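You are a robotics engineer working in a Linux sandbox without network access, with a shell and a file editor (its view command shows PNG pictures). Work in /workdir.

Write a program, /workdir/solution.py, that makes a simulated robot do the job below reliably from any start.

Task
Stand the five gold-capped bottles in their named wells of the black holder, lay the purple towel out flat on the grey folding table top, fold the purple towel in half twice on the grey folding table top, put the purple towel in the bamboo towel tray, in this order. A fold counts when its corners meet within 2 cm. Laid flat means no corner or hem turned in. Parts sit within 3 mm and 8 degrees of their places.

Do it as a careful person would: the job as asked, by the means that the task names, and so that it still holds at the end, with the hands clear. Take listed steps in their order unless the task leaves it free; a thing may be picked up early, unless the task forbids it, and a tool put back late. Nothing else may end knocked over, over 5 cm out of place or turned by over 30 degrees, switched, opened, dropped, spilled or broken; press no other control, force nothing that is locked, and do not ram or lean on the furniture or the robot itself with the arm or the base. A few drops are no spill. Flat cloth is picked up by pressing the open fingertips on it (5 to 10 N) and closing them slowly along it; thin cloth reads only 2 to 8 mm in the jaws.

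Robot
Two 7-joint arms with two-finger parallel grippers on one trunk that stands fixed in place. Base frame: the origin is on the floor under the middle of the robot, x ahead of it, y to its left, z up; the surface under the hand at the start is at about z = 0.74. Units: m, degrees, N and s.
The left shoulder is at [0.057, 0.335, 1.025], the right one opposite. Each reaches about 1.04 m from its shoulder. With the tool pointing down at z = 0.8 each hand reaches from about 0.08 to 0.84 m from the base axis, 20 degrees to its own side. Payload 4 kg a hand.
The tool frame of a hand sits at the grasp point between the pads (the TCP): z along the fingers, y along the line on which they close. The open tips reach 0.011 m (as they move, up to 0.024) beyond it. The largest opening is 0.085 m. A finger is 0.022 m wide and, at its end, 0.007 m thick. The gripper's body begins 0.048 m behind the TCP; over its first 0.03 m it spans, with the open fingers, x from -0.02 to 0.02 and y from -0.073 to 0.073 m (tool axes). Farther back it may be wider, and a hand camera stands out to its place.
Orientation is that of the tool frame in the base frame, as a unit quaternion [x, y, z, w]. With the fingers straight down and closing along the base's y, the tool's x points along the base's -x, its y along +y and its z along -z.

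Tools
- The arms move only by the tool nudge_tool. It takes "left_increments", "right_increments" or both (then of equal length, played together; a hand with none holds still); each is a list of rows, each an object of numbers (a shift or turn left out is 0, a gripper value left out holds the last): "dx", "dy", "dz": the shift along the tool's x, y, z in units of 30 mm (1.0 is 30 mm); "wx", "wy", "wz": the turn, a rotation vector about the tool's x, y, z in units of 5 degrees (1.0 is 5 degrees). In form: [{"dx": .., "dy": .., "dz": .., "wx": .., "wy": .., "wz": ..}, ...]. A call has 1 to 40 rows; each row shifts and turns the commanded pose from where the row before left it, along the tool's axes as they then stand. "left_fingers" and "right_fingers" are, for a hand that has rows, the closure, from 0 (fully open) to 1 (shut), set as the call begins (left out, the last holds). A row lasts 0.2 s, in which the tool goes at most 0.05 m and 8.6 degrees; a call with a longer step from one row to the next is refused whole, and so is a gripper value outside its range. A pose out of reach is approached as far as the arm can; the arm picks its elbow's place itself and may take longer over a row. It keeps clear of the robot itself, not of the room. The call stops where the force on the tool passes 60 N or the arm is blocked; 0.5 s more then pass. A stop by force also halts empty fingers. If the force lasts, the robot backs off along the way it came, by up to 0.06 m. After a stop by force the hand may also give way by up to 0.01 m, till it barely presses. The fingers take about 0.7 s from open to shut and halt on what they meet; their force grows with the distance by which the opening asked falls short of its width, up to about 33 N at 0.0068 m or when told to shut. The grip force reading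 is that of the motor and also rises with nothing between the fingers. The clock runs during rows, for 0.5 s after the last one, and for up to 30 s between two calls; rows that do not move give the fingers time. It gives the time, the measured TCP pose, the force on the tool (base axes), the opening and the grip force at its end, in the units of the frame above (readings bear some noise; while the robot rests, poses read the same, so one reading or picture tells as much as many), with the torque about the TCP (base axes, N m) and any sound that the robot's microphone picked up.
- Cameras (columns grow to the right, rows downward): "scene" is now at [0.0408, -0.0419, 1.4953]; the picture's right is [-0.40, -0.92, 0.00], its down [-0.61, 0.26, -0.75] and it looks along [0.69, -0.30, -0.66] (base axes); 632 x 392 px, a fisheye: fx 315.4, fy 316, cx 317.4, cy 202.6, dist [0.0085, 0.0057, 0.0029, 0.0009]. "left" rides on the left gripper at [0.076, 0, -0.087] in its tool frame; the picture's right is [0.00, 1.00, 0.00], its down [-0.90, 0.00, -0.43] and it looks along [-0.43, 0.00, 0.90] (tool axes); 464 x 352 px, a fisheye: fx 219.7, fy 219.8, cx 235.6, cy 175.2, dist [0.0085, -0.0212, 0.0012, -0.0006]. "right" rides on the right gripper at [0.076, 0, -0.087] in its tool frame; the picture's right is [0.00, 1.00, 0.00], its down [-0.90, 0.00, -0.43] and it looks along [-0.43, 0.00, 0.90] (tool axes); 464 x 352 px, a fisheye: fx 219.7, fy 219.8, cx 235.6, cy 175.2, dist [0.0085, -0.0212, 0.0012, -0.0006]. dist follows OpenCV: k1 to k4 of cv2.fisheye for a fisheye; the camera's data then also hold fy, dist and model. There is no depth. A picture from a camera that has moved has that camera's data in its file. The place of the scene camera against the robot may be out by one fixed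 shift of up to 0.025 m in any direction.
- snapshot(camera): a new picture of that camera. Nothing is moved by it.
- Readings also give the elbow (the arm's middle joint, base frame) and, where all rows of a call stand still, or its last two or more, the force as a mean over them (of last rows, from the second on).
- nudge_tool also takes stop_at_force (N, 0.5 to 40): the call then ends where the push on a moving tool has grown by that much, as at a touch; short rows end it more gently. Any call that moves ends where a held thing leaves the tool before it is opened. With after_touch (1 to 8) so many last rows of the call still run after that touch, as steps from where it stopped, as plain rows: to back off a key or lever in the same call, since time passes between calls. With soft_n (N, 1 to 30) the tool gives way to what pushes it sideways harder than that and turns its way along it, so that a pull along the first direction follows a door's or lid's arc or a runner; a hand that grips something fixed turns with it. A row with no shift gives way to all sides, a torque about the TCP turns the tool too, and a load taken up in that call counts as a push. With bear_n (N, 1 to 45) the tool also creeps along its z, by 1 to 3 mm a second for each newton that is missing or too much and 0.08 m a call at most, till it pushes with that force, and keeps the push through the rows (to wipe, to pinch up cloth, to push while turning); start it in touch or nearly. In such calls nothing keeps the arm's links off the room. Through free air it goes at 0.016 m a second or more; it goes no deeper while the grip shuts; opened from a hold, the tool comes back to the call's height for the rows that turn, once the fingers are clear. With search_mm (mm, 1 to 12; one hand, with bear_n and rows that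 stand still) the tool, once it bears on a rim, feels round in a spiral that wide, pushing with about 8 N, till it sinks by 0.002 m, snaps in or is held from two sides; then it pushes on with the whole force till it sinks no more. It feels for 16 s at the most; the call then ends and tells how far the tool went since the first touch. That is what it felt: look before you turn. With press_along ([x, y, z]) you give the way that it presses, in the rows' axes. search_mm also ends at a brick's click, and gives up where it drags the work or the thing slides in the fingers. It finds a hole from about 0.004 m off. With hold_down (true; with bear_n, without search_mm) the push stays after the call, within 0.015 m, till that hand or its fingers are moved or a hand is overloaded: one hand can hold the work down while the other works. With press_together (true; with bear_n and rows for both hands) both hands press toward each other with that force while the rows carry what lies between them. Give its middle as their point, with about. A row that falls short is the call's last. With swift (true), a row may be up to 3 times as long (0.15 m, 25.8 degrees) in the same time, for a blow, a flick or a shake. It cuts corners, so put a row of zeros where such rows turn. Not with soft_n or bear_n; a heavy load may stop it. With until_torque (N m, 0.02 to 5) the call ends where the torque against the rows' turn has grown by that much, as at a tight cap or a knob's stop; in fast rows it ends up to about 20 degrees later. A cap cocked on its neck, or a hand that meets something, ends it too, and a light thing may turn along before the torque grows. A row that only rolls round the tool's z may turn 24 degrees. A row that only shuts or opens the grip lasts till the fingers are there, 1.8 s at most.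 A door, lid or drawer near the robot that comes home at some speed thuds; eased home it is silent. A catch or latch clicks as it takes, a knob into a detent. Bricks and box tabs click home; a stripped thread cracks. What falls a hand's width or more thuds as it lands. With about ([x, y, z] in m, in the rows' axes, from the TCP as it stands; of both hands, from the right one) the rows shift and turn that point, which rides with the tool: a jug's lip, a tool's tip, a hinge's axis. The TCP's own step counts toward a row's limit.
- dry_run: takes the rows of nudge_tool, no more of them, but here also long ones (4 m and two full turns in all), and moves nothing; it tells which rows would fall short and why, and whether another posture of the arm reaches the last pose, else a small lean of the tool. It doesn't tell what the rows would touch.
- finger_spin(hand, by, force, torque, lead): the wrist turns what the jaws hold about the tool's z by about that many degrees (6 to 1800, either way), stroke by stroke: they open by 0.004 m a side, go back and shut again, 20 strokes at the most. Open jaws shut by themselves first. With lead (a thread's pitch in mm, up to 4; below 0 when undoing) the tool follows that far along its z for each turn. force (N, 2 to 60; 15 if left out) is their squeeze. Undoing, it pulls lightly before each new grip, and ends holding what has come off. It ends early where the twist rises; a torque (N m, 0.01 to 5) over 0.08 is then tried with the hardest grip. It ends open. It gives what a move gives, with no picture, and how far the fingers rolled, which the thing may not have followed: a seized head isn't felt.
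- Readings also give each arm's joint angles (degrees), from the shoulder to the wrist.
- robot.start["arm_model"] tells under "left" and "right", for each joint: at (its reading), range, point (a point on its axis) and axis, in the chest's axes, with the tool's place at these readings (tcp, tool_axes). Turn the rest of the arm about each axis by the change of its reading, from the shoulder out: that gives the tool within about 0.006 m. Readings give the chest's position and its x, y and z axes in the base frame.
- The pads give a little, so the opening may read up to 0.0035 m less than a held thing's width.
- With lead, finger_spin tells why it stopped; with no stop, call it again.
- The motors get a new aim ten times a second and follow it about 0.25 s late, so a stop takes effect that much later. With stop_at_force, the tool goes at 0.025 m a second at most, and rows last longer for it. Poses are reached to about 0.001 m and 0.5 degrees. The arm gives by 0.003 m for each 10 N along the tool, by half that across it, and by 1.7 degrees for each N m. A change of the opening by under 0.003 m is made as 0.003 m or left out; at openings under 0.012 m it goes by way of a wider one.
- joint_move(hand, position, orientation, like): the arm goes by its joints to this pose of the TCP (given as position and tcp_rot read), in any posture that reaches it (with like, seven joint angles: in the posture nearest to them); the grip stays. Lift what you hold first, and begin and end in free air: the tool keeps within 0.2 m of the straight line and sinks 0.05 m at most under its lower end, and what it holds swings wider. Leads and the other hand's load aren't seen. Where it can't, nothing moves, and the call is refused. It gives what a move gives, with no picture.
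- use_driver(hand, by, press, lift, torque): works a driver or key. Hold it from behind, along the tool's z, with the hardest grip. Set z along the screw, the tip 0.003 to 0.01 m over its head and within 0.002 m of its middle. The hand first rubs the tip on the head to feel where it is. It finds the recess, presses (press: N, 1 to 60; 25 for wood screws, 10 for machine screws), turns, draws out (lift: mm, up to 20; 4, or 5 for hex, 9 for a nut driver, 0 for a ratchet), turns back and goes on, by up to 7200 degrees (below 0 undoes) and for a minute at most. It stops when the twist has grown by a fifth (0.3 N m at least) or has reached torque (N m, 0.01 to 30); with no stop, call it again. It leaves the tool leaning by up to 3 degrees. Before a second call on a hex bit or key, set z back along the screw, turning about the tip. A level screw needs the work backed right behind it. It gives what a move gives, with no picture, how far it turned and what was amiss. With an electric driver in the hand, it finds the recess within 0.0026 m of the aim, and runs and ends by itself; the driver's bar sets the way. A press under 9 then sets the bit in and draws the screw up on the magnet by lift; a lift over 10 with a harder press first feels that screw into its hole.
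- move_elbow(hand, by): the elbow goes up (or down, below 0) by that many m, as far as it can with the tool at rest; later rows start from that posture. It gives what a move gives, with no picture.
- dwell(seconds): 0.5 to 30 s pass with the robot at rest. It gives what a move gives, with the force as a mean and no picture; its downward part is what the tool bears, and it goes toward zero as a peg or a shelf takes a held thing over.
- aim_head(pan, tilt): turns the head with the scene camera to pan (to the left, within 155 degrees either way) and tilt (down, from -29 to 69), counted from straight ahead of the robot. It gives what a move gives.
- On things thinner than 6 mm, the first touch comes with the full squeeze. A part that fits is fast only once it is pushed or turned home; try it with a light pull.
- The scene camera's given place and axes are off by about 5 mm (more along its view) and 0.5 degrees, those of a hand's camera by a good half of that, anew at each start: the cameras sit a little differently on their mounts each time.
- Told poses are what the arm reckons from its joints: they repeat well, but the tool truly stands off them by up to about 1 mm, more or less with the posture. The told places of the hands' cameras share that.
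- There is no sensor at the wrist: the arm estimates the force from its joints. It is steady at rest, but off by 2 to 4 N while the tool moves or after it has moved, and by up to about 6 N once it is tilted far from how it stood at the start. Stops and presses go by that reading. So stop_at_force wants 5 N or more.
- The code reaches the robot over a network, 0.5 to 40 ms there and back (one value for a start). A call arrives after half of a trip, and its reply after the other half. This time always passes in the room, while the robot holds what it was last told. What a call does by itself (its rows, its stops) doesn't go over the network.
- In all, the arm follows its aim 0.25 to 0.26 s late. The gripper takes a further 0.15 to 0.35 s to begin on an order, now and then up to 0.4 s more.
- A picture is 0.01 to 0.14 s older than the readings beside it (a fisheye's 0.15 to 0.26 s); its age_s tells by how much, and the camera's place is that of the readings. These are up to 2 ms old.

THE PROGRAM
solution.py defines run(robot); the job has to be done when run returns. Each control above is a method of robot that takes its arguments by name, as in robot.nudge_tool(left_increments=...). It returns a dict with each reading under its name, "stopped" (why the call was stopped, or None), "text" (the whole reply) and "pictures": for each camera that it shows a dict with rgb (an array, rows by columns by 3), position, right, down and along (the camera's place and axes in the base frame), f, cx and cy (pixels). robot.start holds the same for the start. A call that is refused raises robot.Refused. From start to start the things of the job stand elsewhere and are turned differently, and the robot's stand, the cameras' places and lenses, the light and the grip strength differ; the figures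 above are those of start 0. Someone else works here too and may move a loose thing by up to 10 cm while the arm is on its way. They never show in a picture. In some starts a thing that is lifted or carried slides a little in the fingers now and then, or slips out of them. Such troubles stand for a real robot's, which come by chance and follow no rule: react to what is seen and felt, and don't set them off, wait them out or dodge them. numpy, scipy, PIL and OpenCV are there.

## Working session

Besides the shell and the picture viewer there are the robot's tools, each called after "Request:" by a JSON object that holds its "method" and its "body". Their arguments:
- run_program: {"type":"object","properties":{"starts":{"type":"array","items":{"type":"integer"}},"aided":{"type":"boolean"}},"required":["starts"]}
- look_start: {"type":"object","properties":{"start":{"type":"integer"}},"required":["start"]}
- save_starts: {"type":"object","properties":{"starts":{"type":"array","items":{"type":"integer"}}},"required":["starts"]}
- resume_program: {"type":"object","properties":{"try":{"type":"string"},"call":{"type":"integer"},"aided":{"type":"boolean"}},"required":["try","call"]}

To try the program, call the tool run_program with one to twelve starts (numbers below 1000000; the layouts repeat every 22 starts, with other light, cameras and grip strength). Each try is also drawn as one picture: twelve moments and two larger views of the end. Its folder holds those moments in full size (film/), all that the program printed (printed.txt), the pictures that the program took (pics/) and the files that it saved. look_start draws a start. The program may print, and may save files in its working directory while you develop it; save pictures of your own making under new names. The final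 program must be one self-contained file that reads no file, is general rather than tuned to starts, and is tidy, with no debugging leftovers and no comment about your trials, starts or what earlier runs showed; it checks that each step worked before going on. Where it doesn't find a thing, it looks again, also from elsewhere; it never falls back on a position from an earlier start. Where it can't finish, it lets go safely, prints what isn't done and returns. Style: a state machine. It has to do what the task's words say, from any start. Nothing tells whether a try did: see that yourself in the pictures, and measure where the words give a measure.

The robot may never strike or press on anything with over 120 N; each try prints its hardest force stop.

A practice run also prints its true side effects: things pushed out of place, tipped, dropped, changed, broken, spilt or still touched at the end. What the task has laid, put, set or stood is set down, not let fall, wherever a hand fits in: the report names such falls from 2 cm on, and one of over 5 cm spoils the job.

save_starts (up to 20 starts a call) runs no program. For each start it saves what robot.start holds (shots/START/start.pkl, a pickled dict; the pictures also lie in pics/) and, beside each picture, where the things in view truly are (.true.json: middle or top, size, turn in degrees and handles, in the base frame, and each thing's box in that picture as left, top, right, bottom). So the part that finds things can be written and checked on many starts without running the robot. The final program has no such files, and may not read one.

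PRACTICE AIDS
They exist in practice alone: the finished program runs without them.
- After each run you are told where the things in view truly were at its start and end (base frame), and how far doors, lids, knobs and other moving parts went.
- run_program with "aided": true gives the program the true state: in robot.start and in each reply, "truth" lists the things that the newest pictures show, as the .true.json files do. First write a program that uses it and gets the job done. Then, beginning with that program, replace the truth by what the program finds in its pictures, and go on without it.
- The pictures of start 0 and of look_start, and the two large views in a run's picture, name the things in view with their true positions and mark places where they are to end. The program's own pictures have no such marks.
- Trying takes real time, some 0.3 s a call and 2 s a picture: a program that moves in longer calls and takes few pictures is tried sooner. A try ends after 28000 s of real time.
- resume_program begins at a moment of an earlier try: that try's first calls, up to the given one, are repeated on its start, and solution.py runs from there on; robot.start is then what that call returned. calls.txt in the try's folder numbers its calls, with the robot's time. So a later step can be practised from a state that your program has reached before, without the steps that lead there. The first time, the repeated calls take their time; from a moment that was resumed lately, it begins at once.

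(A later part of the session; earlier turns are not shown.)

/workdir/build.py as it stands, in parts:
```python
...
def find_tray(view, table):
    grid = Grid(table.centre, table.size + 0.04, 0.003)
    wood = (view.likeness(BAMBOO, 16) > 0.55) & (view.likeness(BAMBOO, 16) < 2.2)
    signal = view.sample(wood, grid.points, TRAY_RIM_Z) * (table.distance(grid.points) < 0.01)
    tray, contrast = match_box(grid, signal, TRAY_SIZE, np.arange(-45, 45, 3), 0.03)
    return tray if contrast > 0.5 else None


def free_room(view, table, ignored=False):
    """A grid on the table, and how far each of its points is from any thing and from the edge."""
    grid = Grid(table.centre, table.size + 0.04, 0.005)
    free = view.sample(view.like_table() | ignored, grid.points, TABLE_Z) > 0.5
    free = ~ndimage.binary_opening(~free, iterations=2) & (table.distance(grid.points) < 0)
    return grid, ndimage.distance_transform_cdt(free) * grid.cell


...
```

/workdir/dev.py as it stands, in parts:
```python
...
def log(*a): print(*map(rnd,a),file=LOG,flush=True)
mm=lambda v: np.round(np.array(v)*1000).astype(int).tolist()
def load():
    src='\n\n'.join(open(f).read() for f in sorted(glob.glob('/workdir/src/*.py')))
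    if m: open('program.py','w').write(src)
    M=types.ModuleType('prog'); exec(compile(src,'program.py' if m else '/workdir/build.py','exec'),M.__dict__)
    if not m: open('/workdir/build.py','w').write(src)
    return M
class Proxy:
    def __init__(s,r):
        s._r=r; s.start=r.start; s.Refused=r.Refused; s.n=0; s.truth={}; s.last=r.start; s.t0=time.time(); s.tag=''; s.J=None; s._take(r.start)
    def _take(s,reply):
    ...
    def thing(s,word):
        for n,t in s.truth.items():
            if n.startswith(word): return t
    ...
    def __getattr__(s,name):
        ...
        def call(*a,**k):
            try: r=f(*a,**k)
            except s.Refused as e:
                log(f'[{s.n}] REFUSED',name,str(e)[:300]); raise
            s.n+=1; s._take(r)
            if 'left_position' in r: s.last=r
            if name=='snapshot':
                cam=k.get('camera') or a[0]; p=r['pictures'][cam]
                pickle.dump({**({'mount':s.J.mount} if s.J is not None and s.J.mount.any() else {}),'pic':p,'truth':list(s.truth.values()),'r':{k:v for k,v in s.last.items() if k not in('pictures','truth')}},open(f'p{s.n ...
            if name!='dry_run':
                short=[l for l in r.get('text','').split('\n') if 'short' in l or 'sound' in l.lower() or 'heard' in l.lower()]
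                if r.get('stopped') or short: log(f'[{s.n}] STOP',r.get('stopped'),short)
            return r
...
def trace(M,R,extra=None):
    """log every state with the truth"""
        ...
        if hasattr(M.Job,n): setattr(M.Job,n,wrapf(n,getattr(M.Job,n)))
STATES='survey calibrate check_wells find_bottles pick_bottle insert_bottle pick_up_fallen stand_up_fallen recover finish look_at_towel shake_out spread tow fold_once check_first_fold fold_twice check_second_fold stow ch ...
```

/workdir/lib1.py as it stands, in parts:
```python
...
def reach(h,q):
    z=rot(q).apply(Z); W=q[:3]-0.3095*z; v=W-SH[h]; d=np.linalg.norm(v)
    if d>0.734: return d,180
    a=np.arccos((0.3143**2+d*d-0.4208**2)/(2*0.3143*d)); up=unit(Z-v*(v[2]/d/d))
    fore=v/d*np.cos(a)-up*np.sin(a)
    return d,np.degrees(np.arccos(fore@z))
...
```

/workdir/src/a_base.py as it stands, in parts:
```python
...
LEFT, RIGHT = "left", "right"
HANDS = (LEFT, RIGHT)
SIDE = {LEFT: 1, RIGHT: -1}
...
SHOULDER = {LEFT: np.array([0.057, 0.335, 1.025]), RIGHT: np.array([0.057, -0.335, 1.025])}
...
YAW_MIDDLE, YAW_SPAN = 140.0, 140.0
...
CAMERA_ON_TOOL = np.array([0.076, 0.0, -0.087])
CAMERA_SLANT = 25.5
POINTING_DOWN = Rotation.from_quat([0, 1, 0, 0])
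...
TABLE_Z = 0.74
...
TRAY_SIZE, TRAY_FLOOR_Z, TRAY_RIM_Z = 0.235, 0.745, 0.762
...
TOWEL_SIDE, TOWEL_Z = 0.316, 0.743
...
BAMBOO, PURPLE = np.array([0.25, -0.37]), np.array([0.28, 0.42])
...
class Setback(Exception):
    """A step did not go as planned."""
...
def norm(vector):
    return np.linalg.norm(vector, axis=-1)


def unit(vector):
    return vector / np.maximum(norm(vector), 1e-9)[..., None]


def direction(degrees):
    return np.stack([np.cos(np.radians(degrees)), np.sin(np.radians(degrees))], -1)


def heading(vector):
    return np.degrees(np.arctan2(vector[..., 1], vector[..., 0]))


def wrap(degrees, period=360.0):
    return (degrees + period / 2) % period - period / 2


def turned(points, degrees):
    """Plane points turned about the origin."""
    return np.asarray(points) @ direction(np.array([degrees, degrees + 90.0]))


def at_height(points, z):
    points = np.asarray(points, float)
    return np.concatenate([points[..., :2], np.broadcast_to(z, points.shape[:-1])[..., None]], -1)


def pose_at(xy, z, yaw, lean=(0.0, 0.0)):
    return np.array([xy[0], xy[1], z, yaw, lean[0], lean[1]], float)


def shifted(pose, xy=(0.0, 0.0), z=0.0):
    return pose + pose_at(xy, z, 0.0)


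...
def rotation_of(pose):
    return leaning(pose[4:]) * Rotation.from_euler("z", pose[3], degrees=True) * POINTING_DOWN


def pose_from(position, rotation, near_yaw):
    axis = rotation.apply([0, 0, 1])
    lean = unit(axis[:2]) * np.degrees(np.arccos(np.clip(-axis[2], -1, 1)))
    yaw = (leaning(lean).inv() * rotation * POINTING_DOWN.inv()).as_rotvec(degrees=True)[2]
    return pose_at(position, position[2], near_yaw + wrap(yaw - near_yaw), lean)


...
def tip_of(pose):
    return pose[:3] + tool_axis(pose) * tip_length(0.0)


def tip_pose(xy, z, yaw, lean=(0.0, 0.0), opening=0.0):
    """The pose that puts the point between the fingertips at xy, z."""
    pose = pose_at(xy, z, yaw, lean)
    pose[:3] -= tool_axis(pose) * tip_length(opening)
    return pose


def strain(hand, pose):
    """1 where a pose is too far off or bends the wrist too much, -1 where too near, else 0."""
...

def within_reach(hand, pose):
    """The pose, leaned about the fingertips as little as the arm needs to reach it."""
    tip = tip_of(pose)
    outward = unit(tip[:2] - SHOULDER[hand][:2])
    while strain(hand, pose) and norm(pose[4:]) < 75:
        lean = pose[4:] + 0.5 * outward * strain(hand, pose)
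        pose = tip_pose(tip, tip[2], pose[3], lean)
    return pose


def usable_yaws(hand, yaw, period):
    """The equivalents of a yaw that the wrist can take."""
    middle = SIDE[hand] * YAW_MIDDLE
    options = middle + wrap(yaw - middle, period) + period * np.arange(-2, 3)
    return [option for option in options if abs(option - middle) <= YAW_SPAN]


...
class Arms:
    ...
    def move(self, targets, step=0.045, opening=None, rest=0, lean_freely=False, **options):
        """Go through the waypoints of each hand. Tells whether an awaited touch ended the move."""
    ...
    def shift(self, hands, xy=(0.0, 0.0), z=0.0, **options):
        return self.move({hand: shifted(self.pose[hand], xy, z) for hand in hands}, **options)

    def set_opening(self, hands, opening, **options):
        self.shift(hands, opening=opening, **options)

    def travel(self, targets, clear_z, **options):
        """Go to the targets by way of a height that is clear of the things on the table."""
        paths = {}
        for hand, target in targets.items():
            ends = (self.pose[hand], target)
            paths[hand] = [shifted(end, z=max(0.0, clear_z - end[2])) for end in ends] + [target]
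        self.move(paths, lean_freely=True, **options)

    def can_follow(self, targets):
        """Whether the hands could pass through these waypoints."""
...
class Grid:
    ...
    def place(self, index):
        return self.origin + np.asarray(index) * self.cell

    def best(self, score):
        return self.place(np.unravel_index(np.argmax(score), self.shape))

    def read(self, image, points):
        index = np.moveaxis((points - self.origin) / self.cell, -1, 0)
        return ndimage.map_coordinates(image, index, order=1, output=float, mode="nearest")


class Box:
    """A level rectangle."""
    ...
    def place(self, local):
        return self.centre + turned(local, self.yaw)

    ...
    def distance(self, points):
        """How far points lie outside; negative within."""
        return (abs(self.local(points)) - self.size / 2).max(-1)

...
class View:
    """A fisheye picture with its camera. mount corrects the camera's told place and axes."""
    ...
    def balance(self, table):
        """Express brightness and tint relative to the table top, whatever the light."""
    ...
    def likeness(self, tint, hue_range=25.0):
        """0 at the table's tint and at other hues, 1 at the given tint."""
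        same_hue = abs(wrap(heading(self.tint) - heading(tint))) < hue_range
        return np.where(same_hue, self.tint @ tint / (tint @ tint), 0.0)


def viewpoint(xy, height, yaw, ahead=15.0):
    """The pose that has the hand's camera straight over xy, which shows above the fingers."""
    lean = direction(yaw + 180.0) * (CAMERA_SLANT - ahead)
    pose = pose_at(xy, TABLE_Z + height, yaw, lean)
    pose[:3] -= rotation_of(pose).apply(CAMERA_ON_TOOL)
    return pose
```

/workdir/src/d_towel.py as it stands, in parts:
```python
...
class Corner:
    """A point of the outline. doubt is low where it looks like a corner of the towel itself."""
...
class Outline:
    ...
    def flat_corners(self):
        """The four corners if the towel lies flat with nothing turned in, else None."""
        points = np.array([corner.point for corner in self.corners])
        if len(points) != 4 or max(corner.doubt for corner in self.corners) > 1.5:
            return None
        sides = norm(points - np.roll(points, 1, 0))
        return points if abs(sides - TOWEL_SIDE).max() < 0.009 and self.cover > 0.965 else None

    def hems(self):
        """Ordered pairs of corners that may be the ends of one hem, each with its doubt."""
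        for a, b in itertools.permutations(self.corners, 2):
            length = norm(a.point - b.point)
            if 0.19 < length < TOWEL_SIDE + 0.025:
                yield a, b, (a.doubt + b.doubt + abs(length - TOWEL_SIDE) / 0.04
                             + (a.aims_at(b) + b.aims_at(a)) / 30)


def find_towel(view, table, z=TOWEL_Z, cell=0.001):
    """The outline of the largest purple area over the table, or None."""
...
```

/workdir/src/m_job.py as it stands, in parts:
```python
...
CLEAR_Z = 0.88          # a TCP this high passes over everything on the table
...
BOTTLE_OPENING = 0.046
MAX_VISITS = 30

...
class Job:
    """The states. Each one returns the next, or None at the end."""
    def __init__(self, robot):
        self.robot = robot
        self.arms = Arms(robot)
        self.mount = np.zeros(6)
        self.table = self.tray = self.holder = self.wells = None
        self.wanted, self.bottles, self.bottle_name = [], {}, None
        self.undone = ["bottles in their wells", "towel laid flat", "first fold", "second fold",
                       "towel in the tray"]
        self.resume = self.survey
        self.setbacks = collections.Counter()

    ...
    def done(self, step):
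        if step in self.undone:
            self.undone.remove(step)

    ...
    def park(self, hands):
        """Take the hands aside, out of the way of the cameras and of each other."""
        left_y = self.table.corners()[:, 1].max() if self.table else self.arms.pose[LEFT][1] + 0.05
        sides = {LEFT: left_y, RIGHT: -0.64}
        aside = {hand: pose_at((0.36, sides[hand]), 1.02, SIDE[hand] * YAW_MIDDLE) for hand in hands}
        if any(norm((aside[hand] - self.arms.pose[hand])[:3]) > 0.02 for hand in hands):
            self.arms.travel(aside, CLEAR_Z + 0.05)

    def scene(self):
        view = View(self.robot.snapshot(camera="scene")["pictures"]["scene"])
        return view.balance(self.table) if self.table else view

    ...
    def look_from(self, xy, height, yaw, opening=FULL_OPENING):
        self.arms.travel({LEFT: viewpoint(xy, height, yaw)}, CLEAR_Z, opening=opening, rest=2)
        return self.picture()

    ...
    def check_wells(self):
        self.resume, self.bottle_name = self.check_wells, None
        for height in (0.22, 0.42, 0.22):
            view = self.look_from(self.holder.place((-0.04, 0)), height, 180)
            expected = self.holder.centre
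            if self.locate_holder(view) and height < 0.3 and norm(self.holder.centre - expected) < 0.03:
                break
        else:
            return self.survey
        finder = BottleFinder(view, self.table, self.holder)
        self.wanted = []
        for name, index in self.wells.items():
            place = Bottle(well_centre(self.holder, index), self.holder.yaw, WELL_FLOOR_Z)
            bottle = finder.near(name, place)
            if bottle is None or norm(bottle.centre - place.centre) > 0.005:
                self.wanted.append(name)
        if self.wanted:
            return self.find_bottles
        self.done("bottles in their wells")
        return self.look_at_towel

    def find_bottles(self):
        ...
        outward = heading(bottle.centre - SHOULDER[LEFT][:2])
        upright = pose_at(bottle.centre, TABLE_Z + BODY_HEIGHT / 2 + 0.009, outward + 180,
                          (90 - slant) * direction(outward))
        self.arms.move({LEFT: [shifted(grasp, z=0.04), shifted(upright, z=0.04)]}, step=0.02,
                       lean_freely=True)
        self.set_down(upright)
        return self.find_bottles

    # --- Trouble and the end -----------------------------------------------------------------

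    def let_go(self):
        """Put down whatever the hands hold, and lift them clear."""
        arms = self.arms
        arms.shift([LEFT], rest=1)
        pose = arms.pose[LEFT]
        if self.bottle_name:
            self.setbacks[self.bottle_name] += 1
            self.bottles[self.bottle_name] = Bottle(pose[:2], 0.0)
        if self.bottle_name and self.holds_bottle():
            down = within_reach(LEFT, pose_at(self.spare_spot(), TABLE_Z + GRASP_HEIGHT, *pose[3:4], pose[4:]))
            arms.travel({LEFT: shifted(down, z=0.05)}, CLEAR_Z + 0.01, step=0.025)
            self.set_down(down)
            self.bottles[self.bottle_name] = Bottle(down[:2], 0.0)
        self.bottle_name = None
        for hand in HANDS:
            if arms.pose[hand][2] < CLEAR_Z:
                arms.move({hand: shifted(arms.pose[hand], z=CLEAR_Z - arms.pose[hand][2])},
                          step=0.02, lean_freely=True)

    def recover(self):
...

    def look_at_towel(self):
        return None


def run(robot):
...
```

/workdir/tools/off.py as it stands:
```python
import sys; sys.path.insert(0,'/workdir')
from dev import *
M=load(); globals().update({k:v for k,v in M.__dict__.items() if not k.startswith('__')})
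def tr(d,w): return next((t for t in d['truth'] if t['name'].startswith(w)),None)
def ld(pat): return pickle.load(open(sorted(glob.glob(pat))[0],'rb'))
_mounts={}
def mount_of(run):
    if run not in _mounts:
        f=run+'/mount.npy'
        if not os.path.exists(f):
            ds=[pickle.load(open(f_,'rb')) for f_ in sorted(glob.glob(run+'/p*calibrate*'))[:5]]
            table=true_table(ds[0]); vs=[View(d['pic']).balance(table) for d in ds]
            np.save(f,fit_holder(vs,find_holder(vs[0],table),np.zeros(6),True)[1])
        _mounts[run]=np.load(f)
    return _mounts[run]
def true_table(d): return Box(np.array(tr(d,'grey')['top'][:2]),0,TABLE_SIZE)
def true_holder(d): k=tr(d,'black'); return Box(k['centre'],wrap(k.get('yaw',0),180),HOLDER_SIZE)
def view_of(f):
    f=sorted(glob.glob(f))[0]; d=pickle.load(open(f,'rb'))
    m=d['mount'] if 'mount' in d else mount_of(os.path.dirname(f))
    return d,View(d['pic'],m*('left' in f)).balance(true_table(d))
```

View /workdir/v/a.jpg

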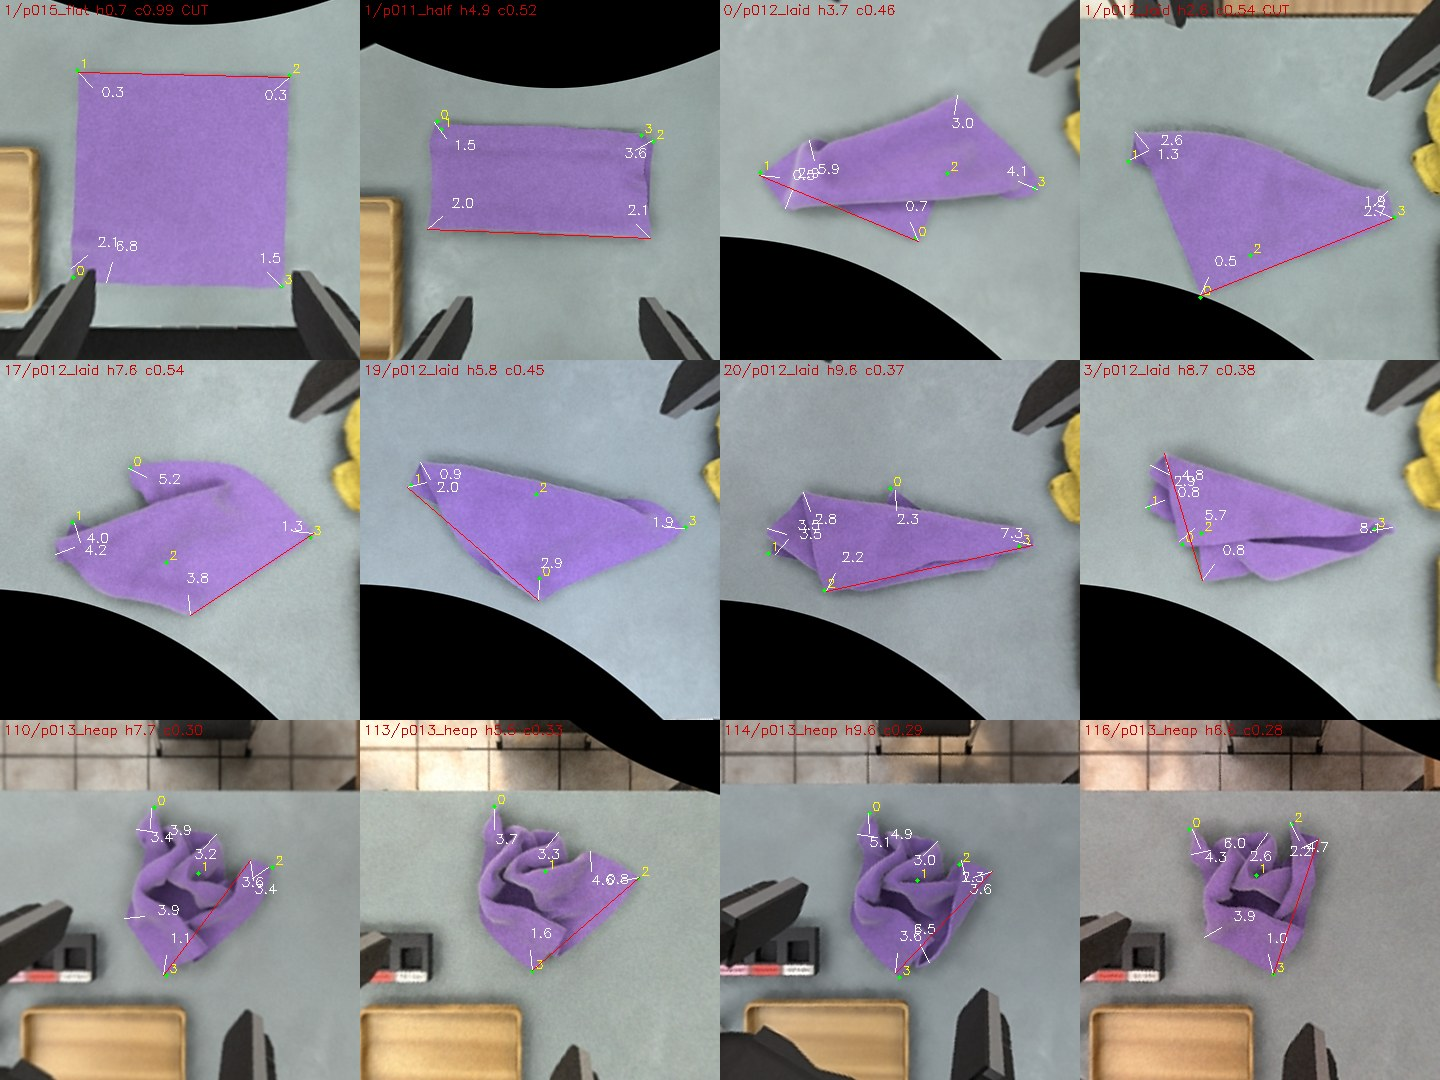

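```bash
cd /workdir; python - <<'E'
s=open('src/a_base.py').read()
old=s[s.index('def within_reach(hand, pose):'):s.index('def usable_yaws')]
new='''def within_reach(hand, pose, pivot=None):
    """The pose, leaned about a pivot (the fingertips) as little as the arm needs to reach it."""
    pivot = tip_of(pose) if pivot is None else pivot
    arm = rotation_of(pose).inv().apply(pose[:3] - pivot)
    outward = unit(pivot[:2] - SHOULDER[hand][:2])
    pose = pose.copy()
    while strain(hand, pose) and norm(pose[4:]) < 75:
        pose[4:] += 0.5 * outward * strain(hand, pose)
        pose[:3] = pivot + rotation_of(pose).apply(arm)
    return pose


'''
s=s.replace(old,new)
old=s[s.index('def viewpoint('):]
new='''def viewpoint(xy, height, yaw):
    """The pose in which the left camera looks down on xy, which shows above the fingers."""
    pose = pose_at(xy, TABLE_Z + height, yaw, direction(yaw + 180.0) * VIEWING_LEAN)
    pose[:3] -= rotation_of(pose).apply(CAMERA_ON_TOOL)
    return within_reach(LEFT, pose, at_height(xy, TABLE_Z))
'''
s=s.replace(old,new).replace('CAMERA_SLANT = 25.5','VIEWING_LEAN = 6.0')
open('src/a_base.py','w').write(s)

s=open('src/m_job.py').read()
i=s.index('    # --- Trouble and the end')
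head,tail=s[:i].rstrip('\n')+'\n',s[i:]
head=head.replace('''        left_y = self.table.corners()[:, 1].max() if self.table else self.arms.pose[LEFT][1] + 0.05
        sides = {LEFT: left_y, RIGHT: -0.64}
''','''        sides = {LEFT: self.arms.pose[LEFT][1] + 0.05, RIGHT: -0.64}
        if self.table:
            sides = {LEFT: self.table.centre[1] + 0.6, RIGHT: min(self.table.centre[1] - 0.45, -0.64)}
''')
head=head.replace('''            return self.look_at_towel
''','''            return self.find_work_spot
''').replace('''        self.done("bottles in their wells")
        return self.look_at_towel''','''        self.done("bottles in their wells")
        return self.find_work_spot''')
head=head.replace('''        self.resume = self.survey
''','''        self.work_spot = self.towel = self.towel_centre = self.grips = None
        self.spreads_in_a_row = 0
        self.chance = np.random.default_rng(0)
        self.resume = self.survey
''',1)
open('src/m_job.py','w').write(head)
tail=tail.replace('''    def look_at_towel(self):
        return None

''','').replace('''        self.bottle_name = None
        for hand in HANDS:''','''        self.bottle_name = None
        holding = [hand for hand in HANDS if self.holds_cloth(hand)]
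        if holding:
            self.lower_cloth(holding)
        arms.set_opening(HANDS, BOTTLE_OPENING)
        for hand in HANDS:''')
open('src/z_end.py','w').write(tail)
E
cat > src/e_plans.py <<'E'
# ---------------------------------------------------------------------------------------------
# Planning the pinches
# ---------------------------------------------------------------------------------------------

Pinch = collections.namedtuple("Pinch", "opening inset tilt")
LOOSE_PINCH = Pinch(0.052, 0.02, 4.0)
CORNER_PINCH = Pinch(0.042, 0.015, 4.0)
EDGE_PINCH = Pinch(0.032, 0.012, 10.0)
STACK_PINCH = Pinch(0.07, 0.03, 8.0)
SIDE_LEANS = sorted(range(-33, 34, 3), key=abs)


def pinch_pose(pinch, point, inward, yaw, side_lean):
    """The fingertips on the table, astride the towel's rim, the outer one a little lower."""
    lean = pinch.tilt * direction(inward) + side_lean * direction(yaw)
    middle = point + pinch.inset * direction(inward) + 0.008 * np.tanh(side_lean / 10) * direction(yaw)
    rise = np.sin(np.radians([abs(side_lean), pinch.tilt])) @ (0.011, pinch.opening / 2 + 0.004)
    return tip_pose(middle, TABLE_Z + rise, yaw, lean, pinch.opening)


def corner_pinches(hand, corner, pinch):
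    """The ways to pinch a corner, as (cost, pose, heading from the outer finger to the inner)."""
    for skew in (0, -14, 14, -28, 28):
        inward = corner.inward + skew
        for yaw in usable_yaws(hand, inward + 90, 180):
            poses = (pinch_pose(pinch, corner.point, inward, yaw, lean) for lean in SIDE_LEANS)
            pose = next((pose for pose in poses if not strain(hand, pose)), None)
            if pose is not None:
                yield (norm(pose[4:]) / 25) ** 2 + (skew / 20) ** 2, pose, inward


def hem_grips(corners):
    """The best pinch of each hand on the ends of a hem, and its yaw once the hem is held square."""
    swing = wrap(90 - heading(corners[LEFT].point - corners[RIGHT].point))
    total, grips = (swing / 70) ** 2, {}
    for hand, corner in corners.items():
        options = []
        for cost, pose, inward in corner_pinches(hand, corner, LOOSE_PINCH):
            slant = SIDE[hand] * wrap(inward + swing)
            square = -45 if abs(slant) < 90 else -45 + 180 * np.sign(slant)
            yaw = pose[3] + swing + SIDE[hand] * (square - slant)
            if abs(yaw - SIDE[hand] * YAW_MIDDLE) <= YAW_SPAN:
                options.append((cost, len(options), pose, yaw))
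        if not options:
            return np.inf, None
        cost, _, *grips[hand] = min(options)
        total += cost
    return total, grips


def fold_path(hand, pinch, point, inward, goal, goal_height, turn):
    """The pinch and the arc of a fold, leaned to the side as far as the arm needs all the way."""
    phases = np.linspace(0, np.pi, 9)[1:]
    yaws = [yaw for yaw in usable_yaws(hand, inward + 90, 180)
            if abs(yaw + turn - SIDE[hand] * YAW_MIDDLE) <= YAW_SPAN]
    for lean, yaw in itertools.product(SIDE_LEANS, sorted(yaws, key=abs, reverse=True)):
        path = [pinch_pose(pinch, point, inward, yaw, lean)]
        start = point + pinch.inset * direction(inward)
        for phase, part in zip(phases, (1 - np.cos(phases)) / 2):
            height = 0.01 + (goal_height - 0.01) * part + 0.11 * np.sin(phase)
            now = yaw + turn * part
            middle = start + (goal - start) * part + 0.008 * np.tanh(lean / 10) * direction(now)
            path.append(tip_pose(middle, TABLE_Z + height, now,
                                 lean * direction(now) + pinch.tilt * (1 - part) * direction(inward)))
        if not any(strain(hand, pose) for pose in path):
            return path
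    return None
E
cat > src/n_towel.py <<'E'
    # --- Handling cloth ----------------------------------------------------------------------

    def holds_cloth(self, hand):
        return 0.0012 < self.arms.opening(hand) < 0.022

    def pinch(self, poses, opening):
        """Press the open fingertips on the cloth, close them along it and lift it a little."""
        arms = self.arms
        arms.travel({hand: shifted(pose, z=0.04) for hand, pose in poses.items()}, CLEAR_Z,
                    opening=opening)
        arms.move({hand: shifted(pose, z=0.008) for hand, pose in poses.items()}, step=0.012)
        arms.shift(poses, rest=4, bear_n=7)
        arms.set_opening(poses, 0.0, rest=3, bear_n=7)
        arms.shift(poses, z=0.012, step=0.006, rest=1)
        if not all(map(self.holds_cloth, poses)):
            raise Setback("the fingers caught no cloth")

    def release(self, hands, opening=0.04):
        self.arms.set_opening(hands, opening)
        self.arms.shift(hands, z=0.08, step=0.02, lean_freely=True)

    def lower_cloth(self, hands):
        """Bring what the hands still hold down on the work spot, and let go of it."""
        paths = {}
        for hand in hands:
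            pose = self.arms.pose[hand]
            over = pose_at(self.work_spot + (0.0, SIDE[hand] * 0.12), pose[2], pose[3])
            paths[hand] = [over, shifted(over, z=TABLE_Z + 0.055 - over[2])]
        if max(self.arms.pose[hand][2] for hand in hands) > TABLE_Z + 0.07:
            self.arms.move(paths, step=0.03, lean_freely=True)
        self.release(hands)

    def measure_towel(self, height=0.48, z=TOWEL_Z):
        """Look down on the towel, and again from elsewhere till all of it shows."""
        self.park([RIGHT])
        spots = [self.towel_centre, self.work_spot, self.tray.centre, self.table.place((0.0, -0.3))]
        self.towel = None
        for attempt in range(5):
            self.view = self.look_from(spots[0], height + 0.02 * attempt, 180)
            self.towel = find_towel(self.view, self.table, z)
            if self.towel is None:
                spots.append(spots.pop(0))
            elif self.towel.whole and norm(self.towel.box.centre - spots[0]) < height / 6:
                break
            else:
                spots[0] = self.towel.box.centre
        if self.towel is None:
            raise Setback("the towel is not to be seen")
        self.towel_centre = self.towel.box.centre

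    # --- Laying the towel flat ---------------------------------------------------------------

    def find_work_spot(self):
        """Choose the free place for the flat towel that the hands reach best."""
        self.resume = self.find_work_spot
        self.park(HANDS)
        view = self.scene()
        self.tray = find_tray(view, self.table) or self.tray
        towel = find_towel(view, self.table, cell=0.003)
        grid, room = free_room(view, self.table,
                               ndimage.binary_dilation(view.likeness(PURPLE, 32) > 0.4, iterations=5))
        far_corners = {hand: grid.points + (TOWEL_SIDE / 2, SIDE[hand] * TOWEL_SIDE / 2) for hand in HANDS}
        stretch = sum((norm(far_corners[hand] - SHOULDER[hand][:2]) - 0.66).clip(0) for hand in HANDS)
        crowding = (0.52 - grid.points[..., 0]).clip(0)
        self.work_spot = grid.best(3 * room.clip(0, 0.2) + 0.2 * room - stretch - 3 * crowding)
        self.towel_centre = towel.box.centre if towel else self.work_spot
        return self.look_at_towel

    def look_at_towel(self):
        self.resume = self.look_at_towel
        self.measure_towel()
        corners = self.towel.flat_corners()
        if corners is not None:
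            self.done("towel laid flat")
            self.grips = self.plan_first_fold(corners)
            if self.grips:
                self.spreads_in_a_row = 0
                return self.fold_once
        self.grips = self.plan_spread() if self.spreads_in_a_row < 3 and self.towel.cover > 0.35 else None
        return self.spread if self.grips else self.shake_out

    def plan_spread(self):
        """The grips on the likeliest hem that both hands can take at once, or None."""
        options = []
        for left, right, doubt in self.towel.hems():
            cost, grips = hem_grips({LEFT: left, RIGHT: right})
            if doubt < 11 and grips:
                options.append((doubt + cost + self.chance.random(), grips))
        for _, grips in sorted(options, key=lambda option: option[0]):
            paths = {hand: [within_reach(hand, shifted(pose, z=0.15)), pose]
                     for hand, (pose, _) in grips.items()}
            if self.arms.can_follow(paths):
                return grips
        return None

    def shake_out(self):
        """Hang the towel from one corner and draw it out along the table."""
        self.spreads_in_a_row = 0
        start, end = self.work_spot + (0.0, -0.27), self.work_spot + (0.0, 0.17)
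        options = []
        for hand, corner in itertools.product(HANDS, self.towel.corners):
            hanging = within_reach(hand, pose_at(start, TABLE_Z + 0.48, 0.0))
            for cost, pose, inward in corner_pinches(hand, corner, LOOSE_PINCH):
                cost += corner.doubt + (norm(hanging[4:]) / 30) ** 2 + self.chance.random()
                options.append((cost, hand, pose, inward))
        if not options:
            raise Setback("no corner of the towel is within reach")
        _, hand, pose, inward = min(options, key=lambda option: option[0])
        self.park(set(HANDS) - {hand})
        self.pinch({hand: pose}, LOOSE_PINCH.opening)
        yaw = min(usable_yaws(hand, pose[3] + self.twist() - inward, 360) or [pose[3]],
                  key=lambda option: abs(option - pose[3]))
        self.arms.move({hand: [pose_at(pose[:2], TABLE_Z + 0.3, pose[3]),
                               pose_at((pose[:2] + start) / 2, TABLE_Z + 0.49, (pose[3] + yaw) / 2),
                               pose_at(start, TABLE_Z + 0.49, yaw)]},
                       step=0.03, lean_freely=True, rest=5)
        self.arms.move({hand: [pose_at(start + (0.0, 0.05), TABLE_Z + 0.43, yaw),
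                               pose_at(end, TABLE_Z + 0.04, yaw)]}, step=0.02, lean_freely=True)
        self.release([hand])
        self.towel_centre = (start + end) / 2
        return self.look_at_towel

    def twist(self):
        return 180

    def spread(self):
        """Hang the towel from both ends of a hem and lay it down, drawing it toward the robot."""
        self.spreads_in_a_row += 1
        arms = self.arms

        def held(ahead, height, apart):
            return {hand: pose_at(self.work_spot + (ahead, SIDE[hand] * apart / 2), TABLE_Z + height, yaw)
                    for hand, (_, yaw) in self.grips.items()}

        def through(*stations):
            return {hand: [station[hand] for station in stations] for hand in HANDS}

        def apart():
            return norm(tip_of(arms.pose[LEFT]) - tip_of(arms.pose[RIGHT]))

        self.pinch({hand: pose for hand, (pose, _) in self.grips.items()}, LOOSE_PINCH.opening)
        slack = min(apart() - 0.015, HEM_SPAN - 0.015)
        lifted = {hand: shifted(arms.pose[hand], z=0.12) for hand in HANDS}
        arms.move(through(lifted, held(0.17, 0.37, slack)), step=0.03, lean_freely=True)
        arms.move(held(0.17, 0.37, HEM_SPAN), step=0.003, lean_freely=True, stop_at_force=7)
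        span = min(apart(), HEM_SPAN)
        arms.move(held(0.17, 0.37, span), lean_freely=True, rest=3)
        arms.move(through(held(0.15, 0.31, span), held(-0.08, 0.05, span), held(-0.128, 0.032, span)),
                  step=0.02, lean_freely=True)
        self.release(HANDS)
        self.towel_centre = self.work_spot
        return self.look_at_towel

    # --- Folding -----------------------------------------------------------------------------

    def plan_first_fold(self, corners):
        """The paths that take the two near corners to the far ones, or None if out of reach."""
        ahead = wrap(self.towel.box.yaw, 90)
        local = Box(corners.mean(0), ahead, 0).local(corners)
        paths = {}
        for hand in HANDS:
            side = SIDE[hand]
            near, far = (corners[np.argmax(local @ (way, side))] for way in (-1, 1))
            goal = far + turned(FIRST_FOLD_GOAL[hand], ahead)
            paths[hand] = fold_path(hand, CORNER_PINCH, near, ahead - side * 45, goal, 0.02, side * 90)
        if abs(ahead) > 15 or not all(paths.values()):
            return None
        return paths if self.table.distance(corners).max() < -0.02 else None

    def fold_once(self):
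        ahead = wrap(self.towel.box.yaw, 90)
        self.pinch({hand: path[0] for hand, path in self.grips.items()}, CORNER_PINCH.opening)
        self.arms.move({hand: path[1:] for hand, path in self.grips.items()}, step=0.02, rest=2)
        self.arms.set_opening(HANDS, 0.04)
        self.arms.move({hand: shifted(self.arms.pose[hand], turned((0.03, SIDE[hand] * 0.015), ahead), 0.04)
                        for hand in HANDS}, step=0.015, lean_freely=True)
        self.towel_centre = self.towel_centre + TOWEL_SIDE / 4 * direction(ahead)
        return self.check_first_fold

    def check_first_fold(self):
        self.measure_towel(0.36, TOWEL_Z + 0.005)
        box = self.towel.upright_box()
        if not (0.14 < box.size[0] < 0.185 and 0.3 < box.size[1] < 0.345):
            return self.look_at_towel
        self.done("first fold")
        return self.fold_twice

    def fold_twice(self):
        box = self.towel.upright_box()
        right, left = (self.towel.rim_point(box.centre, box.yaw + turn) for turn in (-90, 90))
        goal = left + turned(SECOND_FOLD_GOAL, box.yaw)
        path = fold_path(RIGHT, EDGE_PINCH, right, box.yaw + 90, goal, 0.035, 0)
        if not path:
            raise Setback("the folded towel is out of reach")
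        self.park([LEFT])
        self.pinch({RIGHT: path[0]}, EDGE_PINCH.opening)
        self.arms.move({RIGHT: path[1:]}, step=0.02, rest=2)
        self.arms.set_opening([RIGHT], 0.025)
        self.arms.shift([RIGHT], 0.05 * direction(box.yaw + 90), 0.015, step=0.008, lean_freely=True)
        self.towel_centre = box.place((0.0, TOWEL_SIDE / 4))
        return self.check_second_fold

    def check_second_fold(self):
        self.measure_towel(0.3, TOWEL_Z + 0.01)
        if not (0.14 < self.towel.box.size.min() and self.towel.box.size.max() < 0.2):
            return self.look_at_towel
        self.done("second fold")
        return self.stow

    # --- Into the tray -----------------------------------------------------------------------

    def stow(self):
        """Lift the towel by its four corners and lay it in the tray, drawing it along."""
        box = self.towel.upright_box()
        view = self.look_from(self.tray.centre, 0.36, 180)
        self.tray = find_tray(view, self.table)
        if self.tray is None:
            raise Setback("the tray is not where it was seen")
        corner = Corner(np.roll(self.towel.ring, -np.argmax(box.local(self.towel.ring).sum(1)), 0))
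        corner.point, corner.inward = box.place(box.size / 2), box.yaw + 225
        _, pose, inward = min(corner_pinches(LEFT, corner, STACK_PINCH),
                              key=lambda option: option[0] + abs(option[1][3] - 135) / 100)
        self.pinch({LEFT: pose}, STACK_PINCH.opening)
        along = wrap(self.tray.yaw, 90) + 45
        yaw, end = pose[3] + wrap(along + 180 - inward), self.tray.centre + 0.068 * direction(along)
        lifting = [tip_pose(pose[:2] + gone * direction(inward), TABLE_Z + height, pose[3])
                   for gone, height in ((0.05, 0.1), (0.08, 0.25))]
        laying = [tip_pose(end - left * direction(along), TABLE_Z + height, yaw)
                  for left, height in ((0.17, 0.25), (0.17, 0.2), (0.06, 0.09), (0.0, 0.025))]
        self.arms.move({LEFT: lifting + laying[:1]}, step=0.02, lean_freely=True, rest=3)
        self.arms.move({LEFT: laying[1:]}, step=0.012, lean_freely=True, rest=2)
        self.arms.set_opening([LEFT], 0.05)
        self.arms.shift([LEFT], 0.01 * direction(along), 0.06, step=0.01, lean_freely=True)
        self.towel_centre = self.tray.centre
        return self.check_tray

    def check_tray(self):
        self.measure_towel(0.3, TRAY_FLOOR_Z + 0.013)
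        self.done("towel in the tray")
        return None
E
python - <<'E'
s=open('/workdir/src/d_towel.py').read()
s=s.replace('''    def hems(self):''','''    def upright_box(self):
        """The smallest box round the towel, with the side that points ahead as its x."""
        yaw = wrap(self.box.yaw, 90)
        return Box(self.box.centre, yaw, np.ptp(turned(self.ring, -yaw), axis=0))

    def rim_point(self, origin, way):
        """Where a line from a point within crosses the outline."""
        along, across = turned(self.ring - origin, -way).T
        return origin + np.median(along[(along > 0) & (abs(across) < 0.012)]) * direction(way)

    def hems(self):''')
open('/workdir/src/d_towel.py','w').write(s)
s=open('/workdir/src/m_job.py').read()
s=s.replace('MAX_VISITS = 30','''HEM_SPAN = 0.276        # between the fingertips, with a hem held taut
FIRST_FOLD_GOAL = {LEFT: (-0.066, -0.018), RIGHT: (-0.066, 0.03)}
SECOND_FOLD_GOAL = (0.0, -0.034)
MAX_VISITS = 30''')
open('/workdir/src/m_job.py','w').write(s)
s=open('/workdir/dev.py').read()
s=s.replace("look_at_towel shake_out","find_work_spot look_at_towel shake_out")
s=s.replace("""            if name!='dry_run':""","""            if s.hook and name=='nudge_tool': s.hook(k,r)
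            if name=='dry_run':
                bad=[x for x in r if 'would fall short' in x]
                if bad: log(f'[{s.n}] DRY',str({x:r[x] for x in bad})[:250])
            else:""").replace("s.J=None;","s.J=None; s.hook=None;")
open('/workdir/dev.py','w').write(s)
E
cat > solution.py <<'E'
import sys
sys.path.insert(0,'/workdir')
from dev import *
M=load()
M.MAX_VISITS=9
def run(robot):
    R=Proxy(robot)
    M.Job.check_wells=lambda self: self.find_work_spot
    M.Job.twist=lambda self: (180,0,-90,90)[START%4]
    O=lambda: np.array([*R.J.work_spot,0.74])
    def extra(J,n):
        if n=='find_work_spot': log('   spot',J.work_spot,'table',J.table.centre)
        if n in('look_at_towel','check_first_fold','check_second_fold','check_tray') and J.towel:
            R.towel('   ',O()); b=J.towel.upright_box()
            log('    seen cover',round(J.towel.cover,3),'box',mm(b.centre-J.work_spot),mm(b.size),round(b.yaw,1),'corners',[(mm(c.point-J.work_spot),round(float(c.doubt),1)) for c in J.towel.corners])
    def hook(k,r):
        if R.tag in('shake_out','spread','fold_once','fold_twice','stow'):
            hs=[h for h in M.HANDS if h+'_increments' in k]; t=R.thing('purple')
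            tips={h:M.pose_from(r[h+'_position'],M.Rotation.from_quat(r[h+'_tcp_rot']),0) for h in hs}
            log(f'      [{R.n}]',*[f"{h[0]} {mm(M.tip_of(p)-O())} y{p[3]:.0f} l{np.round(p[4:]).astype(int).tolist()} w{r[h+'_grip_width']*1000:.1f} F{np.round(r[h+'_force']).astype(int).tolist()}" for h,p in tips.items()],mm(np.array(t['own_corners'])-O()))
    R.hook=hook
    trace(M,R,extra); M.run(R)
E
python - <<'E'
import sys; sys.path.insert(0,'/workdir/tools')
from off import *
seen={}
for f in glob.glob('/workdir/shots/*/pics/*scene*.true.json')+glob.glob('/workdir/shots/*/*scene*.true.json'):
    import json; s=int(f.split('/')[3]); t=json.load(open(f)); t=t if isinstance(t,list) else t.get('things',t)
    k=[x for x in t if x['name'].startswith('grey')]
    if k: seen[s%22]=k[0]['top'][:2]
print(sorted(seen.items()))
E
```

```text
[(0, [0.62, -0.27]), (1, [0.52, -0.22]), (2, [0.57, -0.17]), (3, [0.52, -0.22]), (4, [0.62, -0.32]), (5, [0.62, -0.27]), (6, [0.62, -0.17]), (7, [0.57, -0.17]), (8, [0.57, -0.27]), (9, [0.57, -0.27]), (10, [0.62, -0.12]), (11, [0.67, -0.07]), (12, [0.57, -0.22]), (13, [0.67, -0.17]), (14, [0.67, -0.17]), (15, [0.57, -0.27]), (16, [0.57, -0.12]), (17, [0.52, -0.22]), (18, [0.62, -0.12]), (19, [0.62, -0.22]), (20, [0.52, -0.22]), (21, [0.52, -0.42])]
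```

```bash
cd /workdir; python - <<'E'
import sys; sys.path.insert(0,'/workdir/tools')
from off import *
np.set_printoptions(precision=3,suppress=True,linewidth=150)
for f in sorted(glob.glob('runs/007_start*/*laid.pkl'))[:3]:
    d=pickle.load(open(f,'rb')); table=true_table(d); o=find_towel(View(d['pic']).balance(table),table); t0=time.time()
    for l,r,doubt in sorted(o.hems(),key=lambda h:h[2])[:3]:
        c,g=hem_grips({LEFT:l,RIGHT:r}); print(f[9:17],round(doubt,1),round(c,1),l.point,round(l.inward),r.point,round(r.inward),g)
    print(time.time()-t0)
for c in [(.52,-.40),(.52,-.30),(.57,-.15),(.57,-.05),(.52,-.1)]:
    c=np.array(c); out=[]
    for hand in HANDS:
        s=SIDE[hand]; p=fold_path(hand,CORNER_PINCH,c+(-.158,s*.158),-s*45,c+(.158,s*.158)+FIRST_FOLD_GOAL[hand],.02,s*90); out+=[p and (p[0],p[-1][3:])]
    p=fold_path(RIGHT,EDGE_PINCH,c+(.07,-.158),90,c+(.07,.125),.035,0); out+=[p and (p[0],p[-1][3:])]
    print(c,out,viewpoint(c,.48,180))
for f in sorted(glob.glob('runs/024*/*survey*')):
    d=pickle.load(open(f,'rb')); table=true_table(d); view=View(d['pic']).balance(table)
    class J: pass
    j=J(); j.park=lambda h:0; j.scene=lambda:view; j.table=table; j.tray=None; j.find_work_spot=j.look_at_towel=0
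    Job.find_work_spot(j); print(table.centre,j.work_spot-table.centre,j.towel_centre-table.centre)
E
```

```text
start0/p 3.7 inf [ 0.524 -0.391] 22 [ 0.623 -0.153] -97 None
start0/p 3.7 0.4 [ 0.623 -0.153] -97 [ 0.524 -0.391] 22 {'left': [array([  0.623,  -0.172,   0.764, 173.06 ,  11.429,  -5.421]), np.float64(225.0)], 'right': [array([   0.541,   -0.384,    0.763, -248.012,    3.709,    1.498]), np.float64(-224.99999999999997)]}
start0/p 4.3 inf [ 0.744 -0.45 ] 170 [ 0.623 -0.153] -97 None
0.03303861618041992
start1/p 2.6 0.1 [ 0.396 -0.238] -24 [ 0.511 -0.527] 66 {'left': [array([ 0.413, -0.245,  0.763, 66.212,  3.66 , -1.613]), np.float64(45.0)], 'right': [array([   0.519,   -0.51 ,    0.763, -203.76 ,    1.612,    3.661]), np.float64(-225.0)]}
start1/p 2.6 inf [ 0.511 -0.527] 66 [ 0.396 -0.238] -24 None
start1/p 4.2 2.6 [ 0.396 -0.238] -24 [ 0.64 -0.14] 220 {'left': [array([  0.413,  -0.245,   0.763, 246.212,   3.66 ,  -1.613]), np.float64(45.0)], 'right': [array([   0.626,   -0.151,    0.763, -230.383,   -3.081,   -2.551]), np.float64(-225.0)]}
0.015401363372802734
start17/ 7.6 0.5 [ 0.396 -0.341] 8 [ 0.519 -0.525] 85 {'left': [array([  0.415,  -0.341,   0.764,  97.669,   5.566, -11.359]), np.float64(45.0)], 'right': [array([   0.521,   -0.506,    0.763, -184.943,    0.345,    3.985]), np.float64(-225.0)]}
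start17/ 7.6 inf [ 0.519 -0.525] 85 [ 0.396 -0.341] 8 None
start17/ 8.9 inf [ 0.519 -0.525] 85 [ 0.616 -0.248] -117 None
0.031023025512695312
[ 0.52 -0.4 ] [(array([  0.372,  -0.251,   0.766,  45.   , -12.021, -17.678]), array([135.   ,  14.849, -14.849])), (array([  0.372,  -0.548,   0.764, -45.   ,   2.828,   2.828]), array([-135.,    0.,    0.])), (array([   0.59 ,   -0.55 ,    0.766, -180.   ,    0.   ,   10.   ]), array([-180.,    0.,    0.]))] [  0.39   -0.297   1.094 180.     15.86  -15.653]
[ 0.52 -0.3 ] [(array([ 0.37 , -0.153,  0.765, 45.   , -3.536, -9.192]), array([135.   ,   6.364,  -6.364])), (array([  0.372,  -0.448,   0.764, -45.   ,   2.828,   2.828]), array([-135.,    0.,    0.])), (array([   0.59 ,   -0.45 ,    0.766, -180.   ,    0.   ,   10.   ]), array([-180.,    0.,    0.]))] [  0.407  -0.235   1.109 180.     13.07   -9.696]
[ 0.57 -0.15] [(array([ 0.422, -0.002,  0.764, 45.   ,  2.828, -2.828]), array([135.,   0.,   0.])), (array([  0.422,  -0.298,   0.764, -45.   ,   2.828,   2.828]), array([-135.,    0.,    0.])), (array([   0.64 ,   -0.3  ,    0.766, -180.   ,    0.   ,   10.   ]), array([-180.,    0.,    0.]))] [  0.479  -0.127   1.12  180.      9.633  -3.435]
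[ 0.57 -0.05] [(array([ 0.422,  0.098,  0.764, 45.   ,  2.828, -2.828]), array([135.,   0.,   0.])), (array([  0.422,  -0.198,   0.764, -45.   ,   2.828,   2.828]), array([-135.,    0.,    0.])), (array([   0.642,   -0.2  ,    0.767, -180.   ,    6.   ,   10.   ]), array([-180.,    6.,    0.]))] [  0.504  -0.05    1.126 180.      6.     -0.   ]
[ 0.52 -0.1 ] [(array([ 0.372,  0.048,  0.764, 45.   ,  2.828, -2.828]), array([135.,   0.,   0.])), (array([  0.372,  -0.248,   0.764, -45.   ,   2.828,   2.828]), array([-135.,    0.,    0.])), (array([   0.59 ,   -0.25 ,    0.766, -180.   ,    0.   ,   10.   ]), array([-180.,    0.,    0.]))] [  0.454  -0.1     1.126 180.      6.     -0.   ]
[ 0.52 -0.22] [0.002 0.013] [0.164 0.161]
[ 0.62 -0.17] [-0.093  0.028] [0.17  0.228]
[ 0.62 -0.12] [-0.093  0.023] [0.163 0.209]
[ 0.67 -0.07] [-0.093  0.023] [0.174 0.216]
[ 0.57 -0.22] [-0.047  0.018] [0.158 0.167]
[ 0.67 -0.17] [-0.098  0.023] [0.161 0.189]
[ 0.67 -0.17] [-0.098  0.018] [0.161 0.2  ]
[ 0.52 -0.42] [-0.002  0.003] [0.148 0.191]
```

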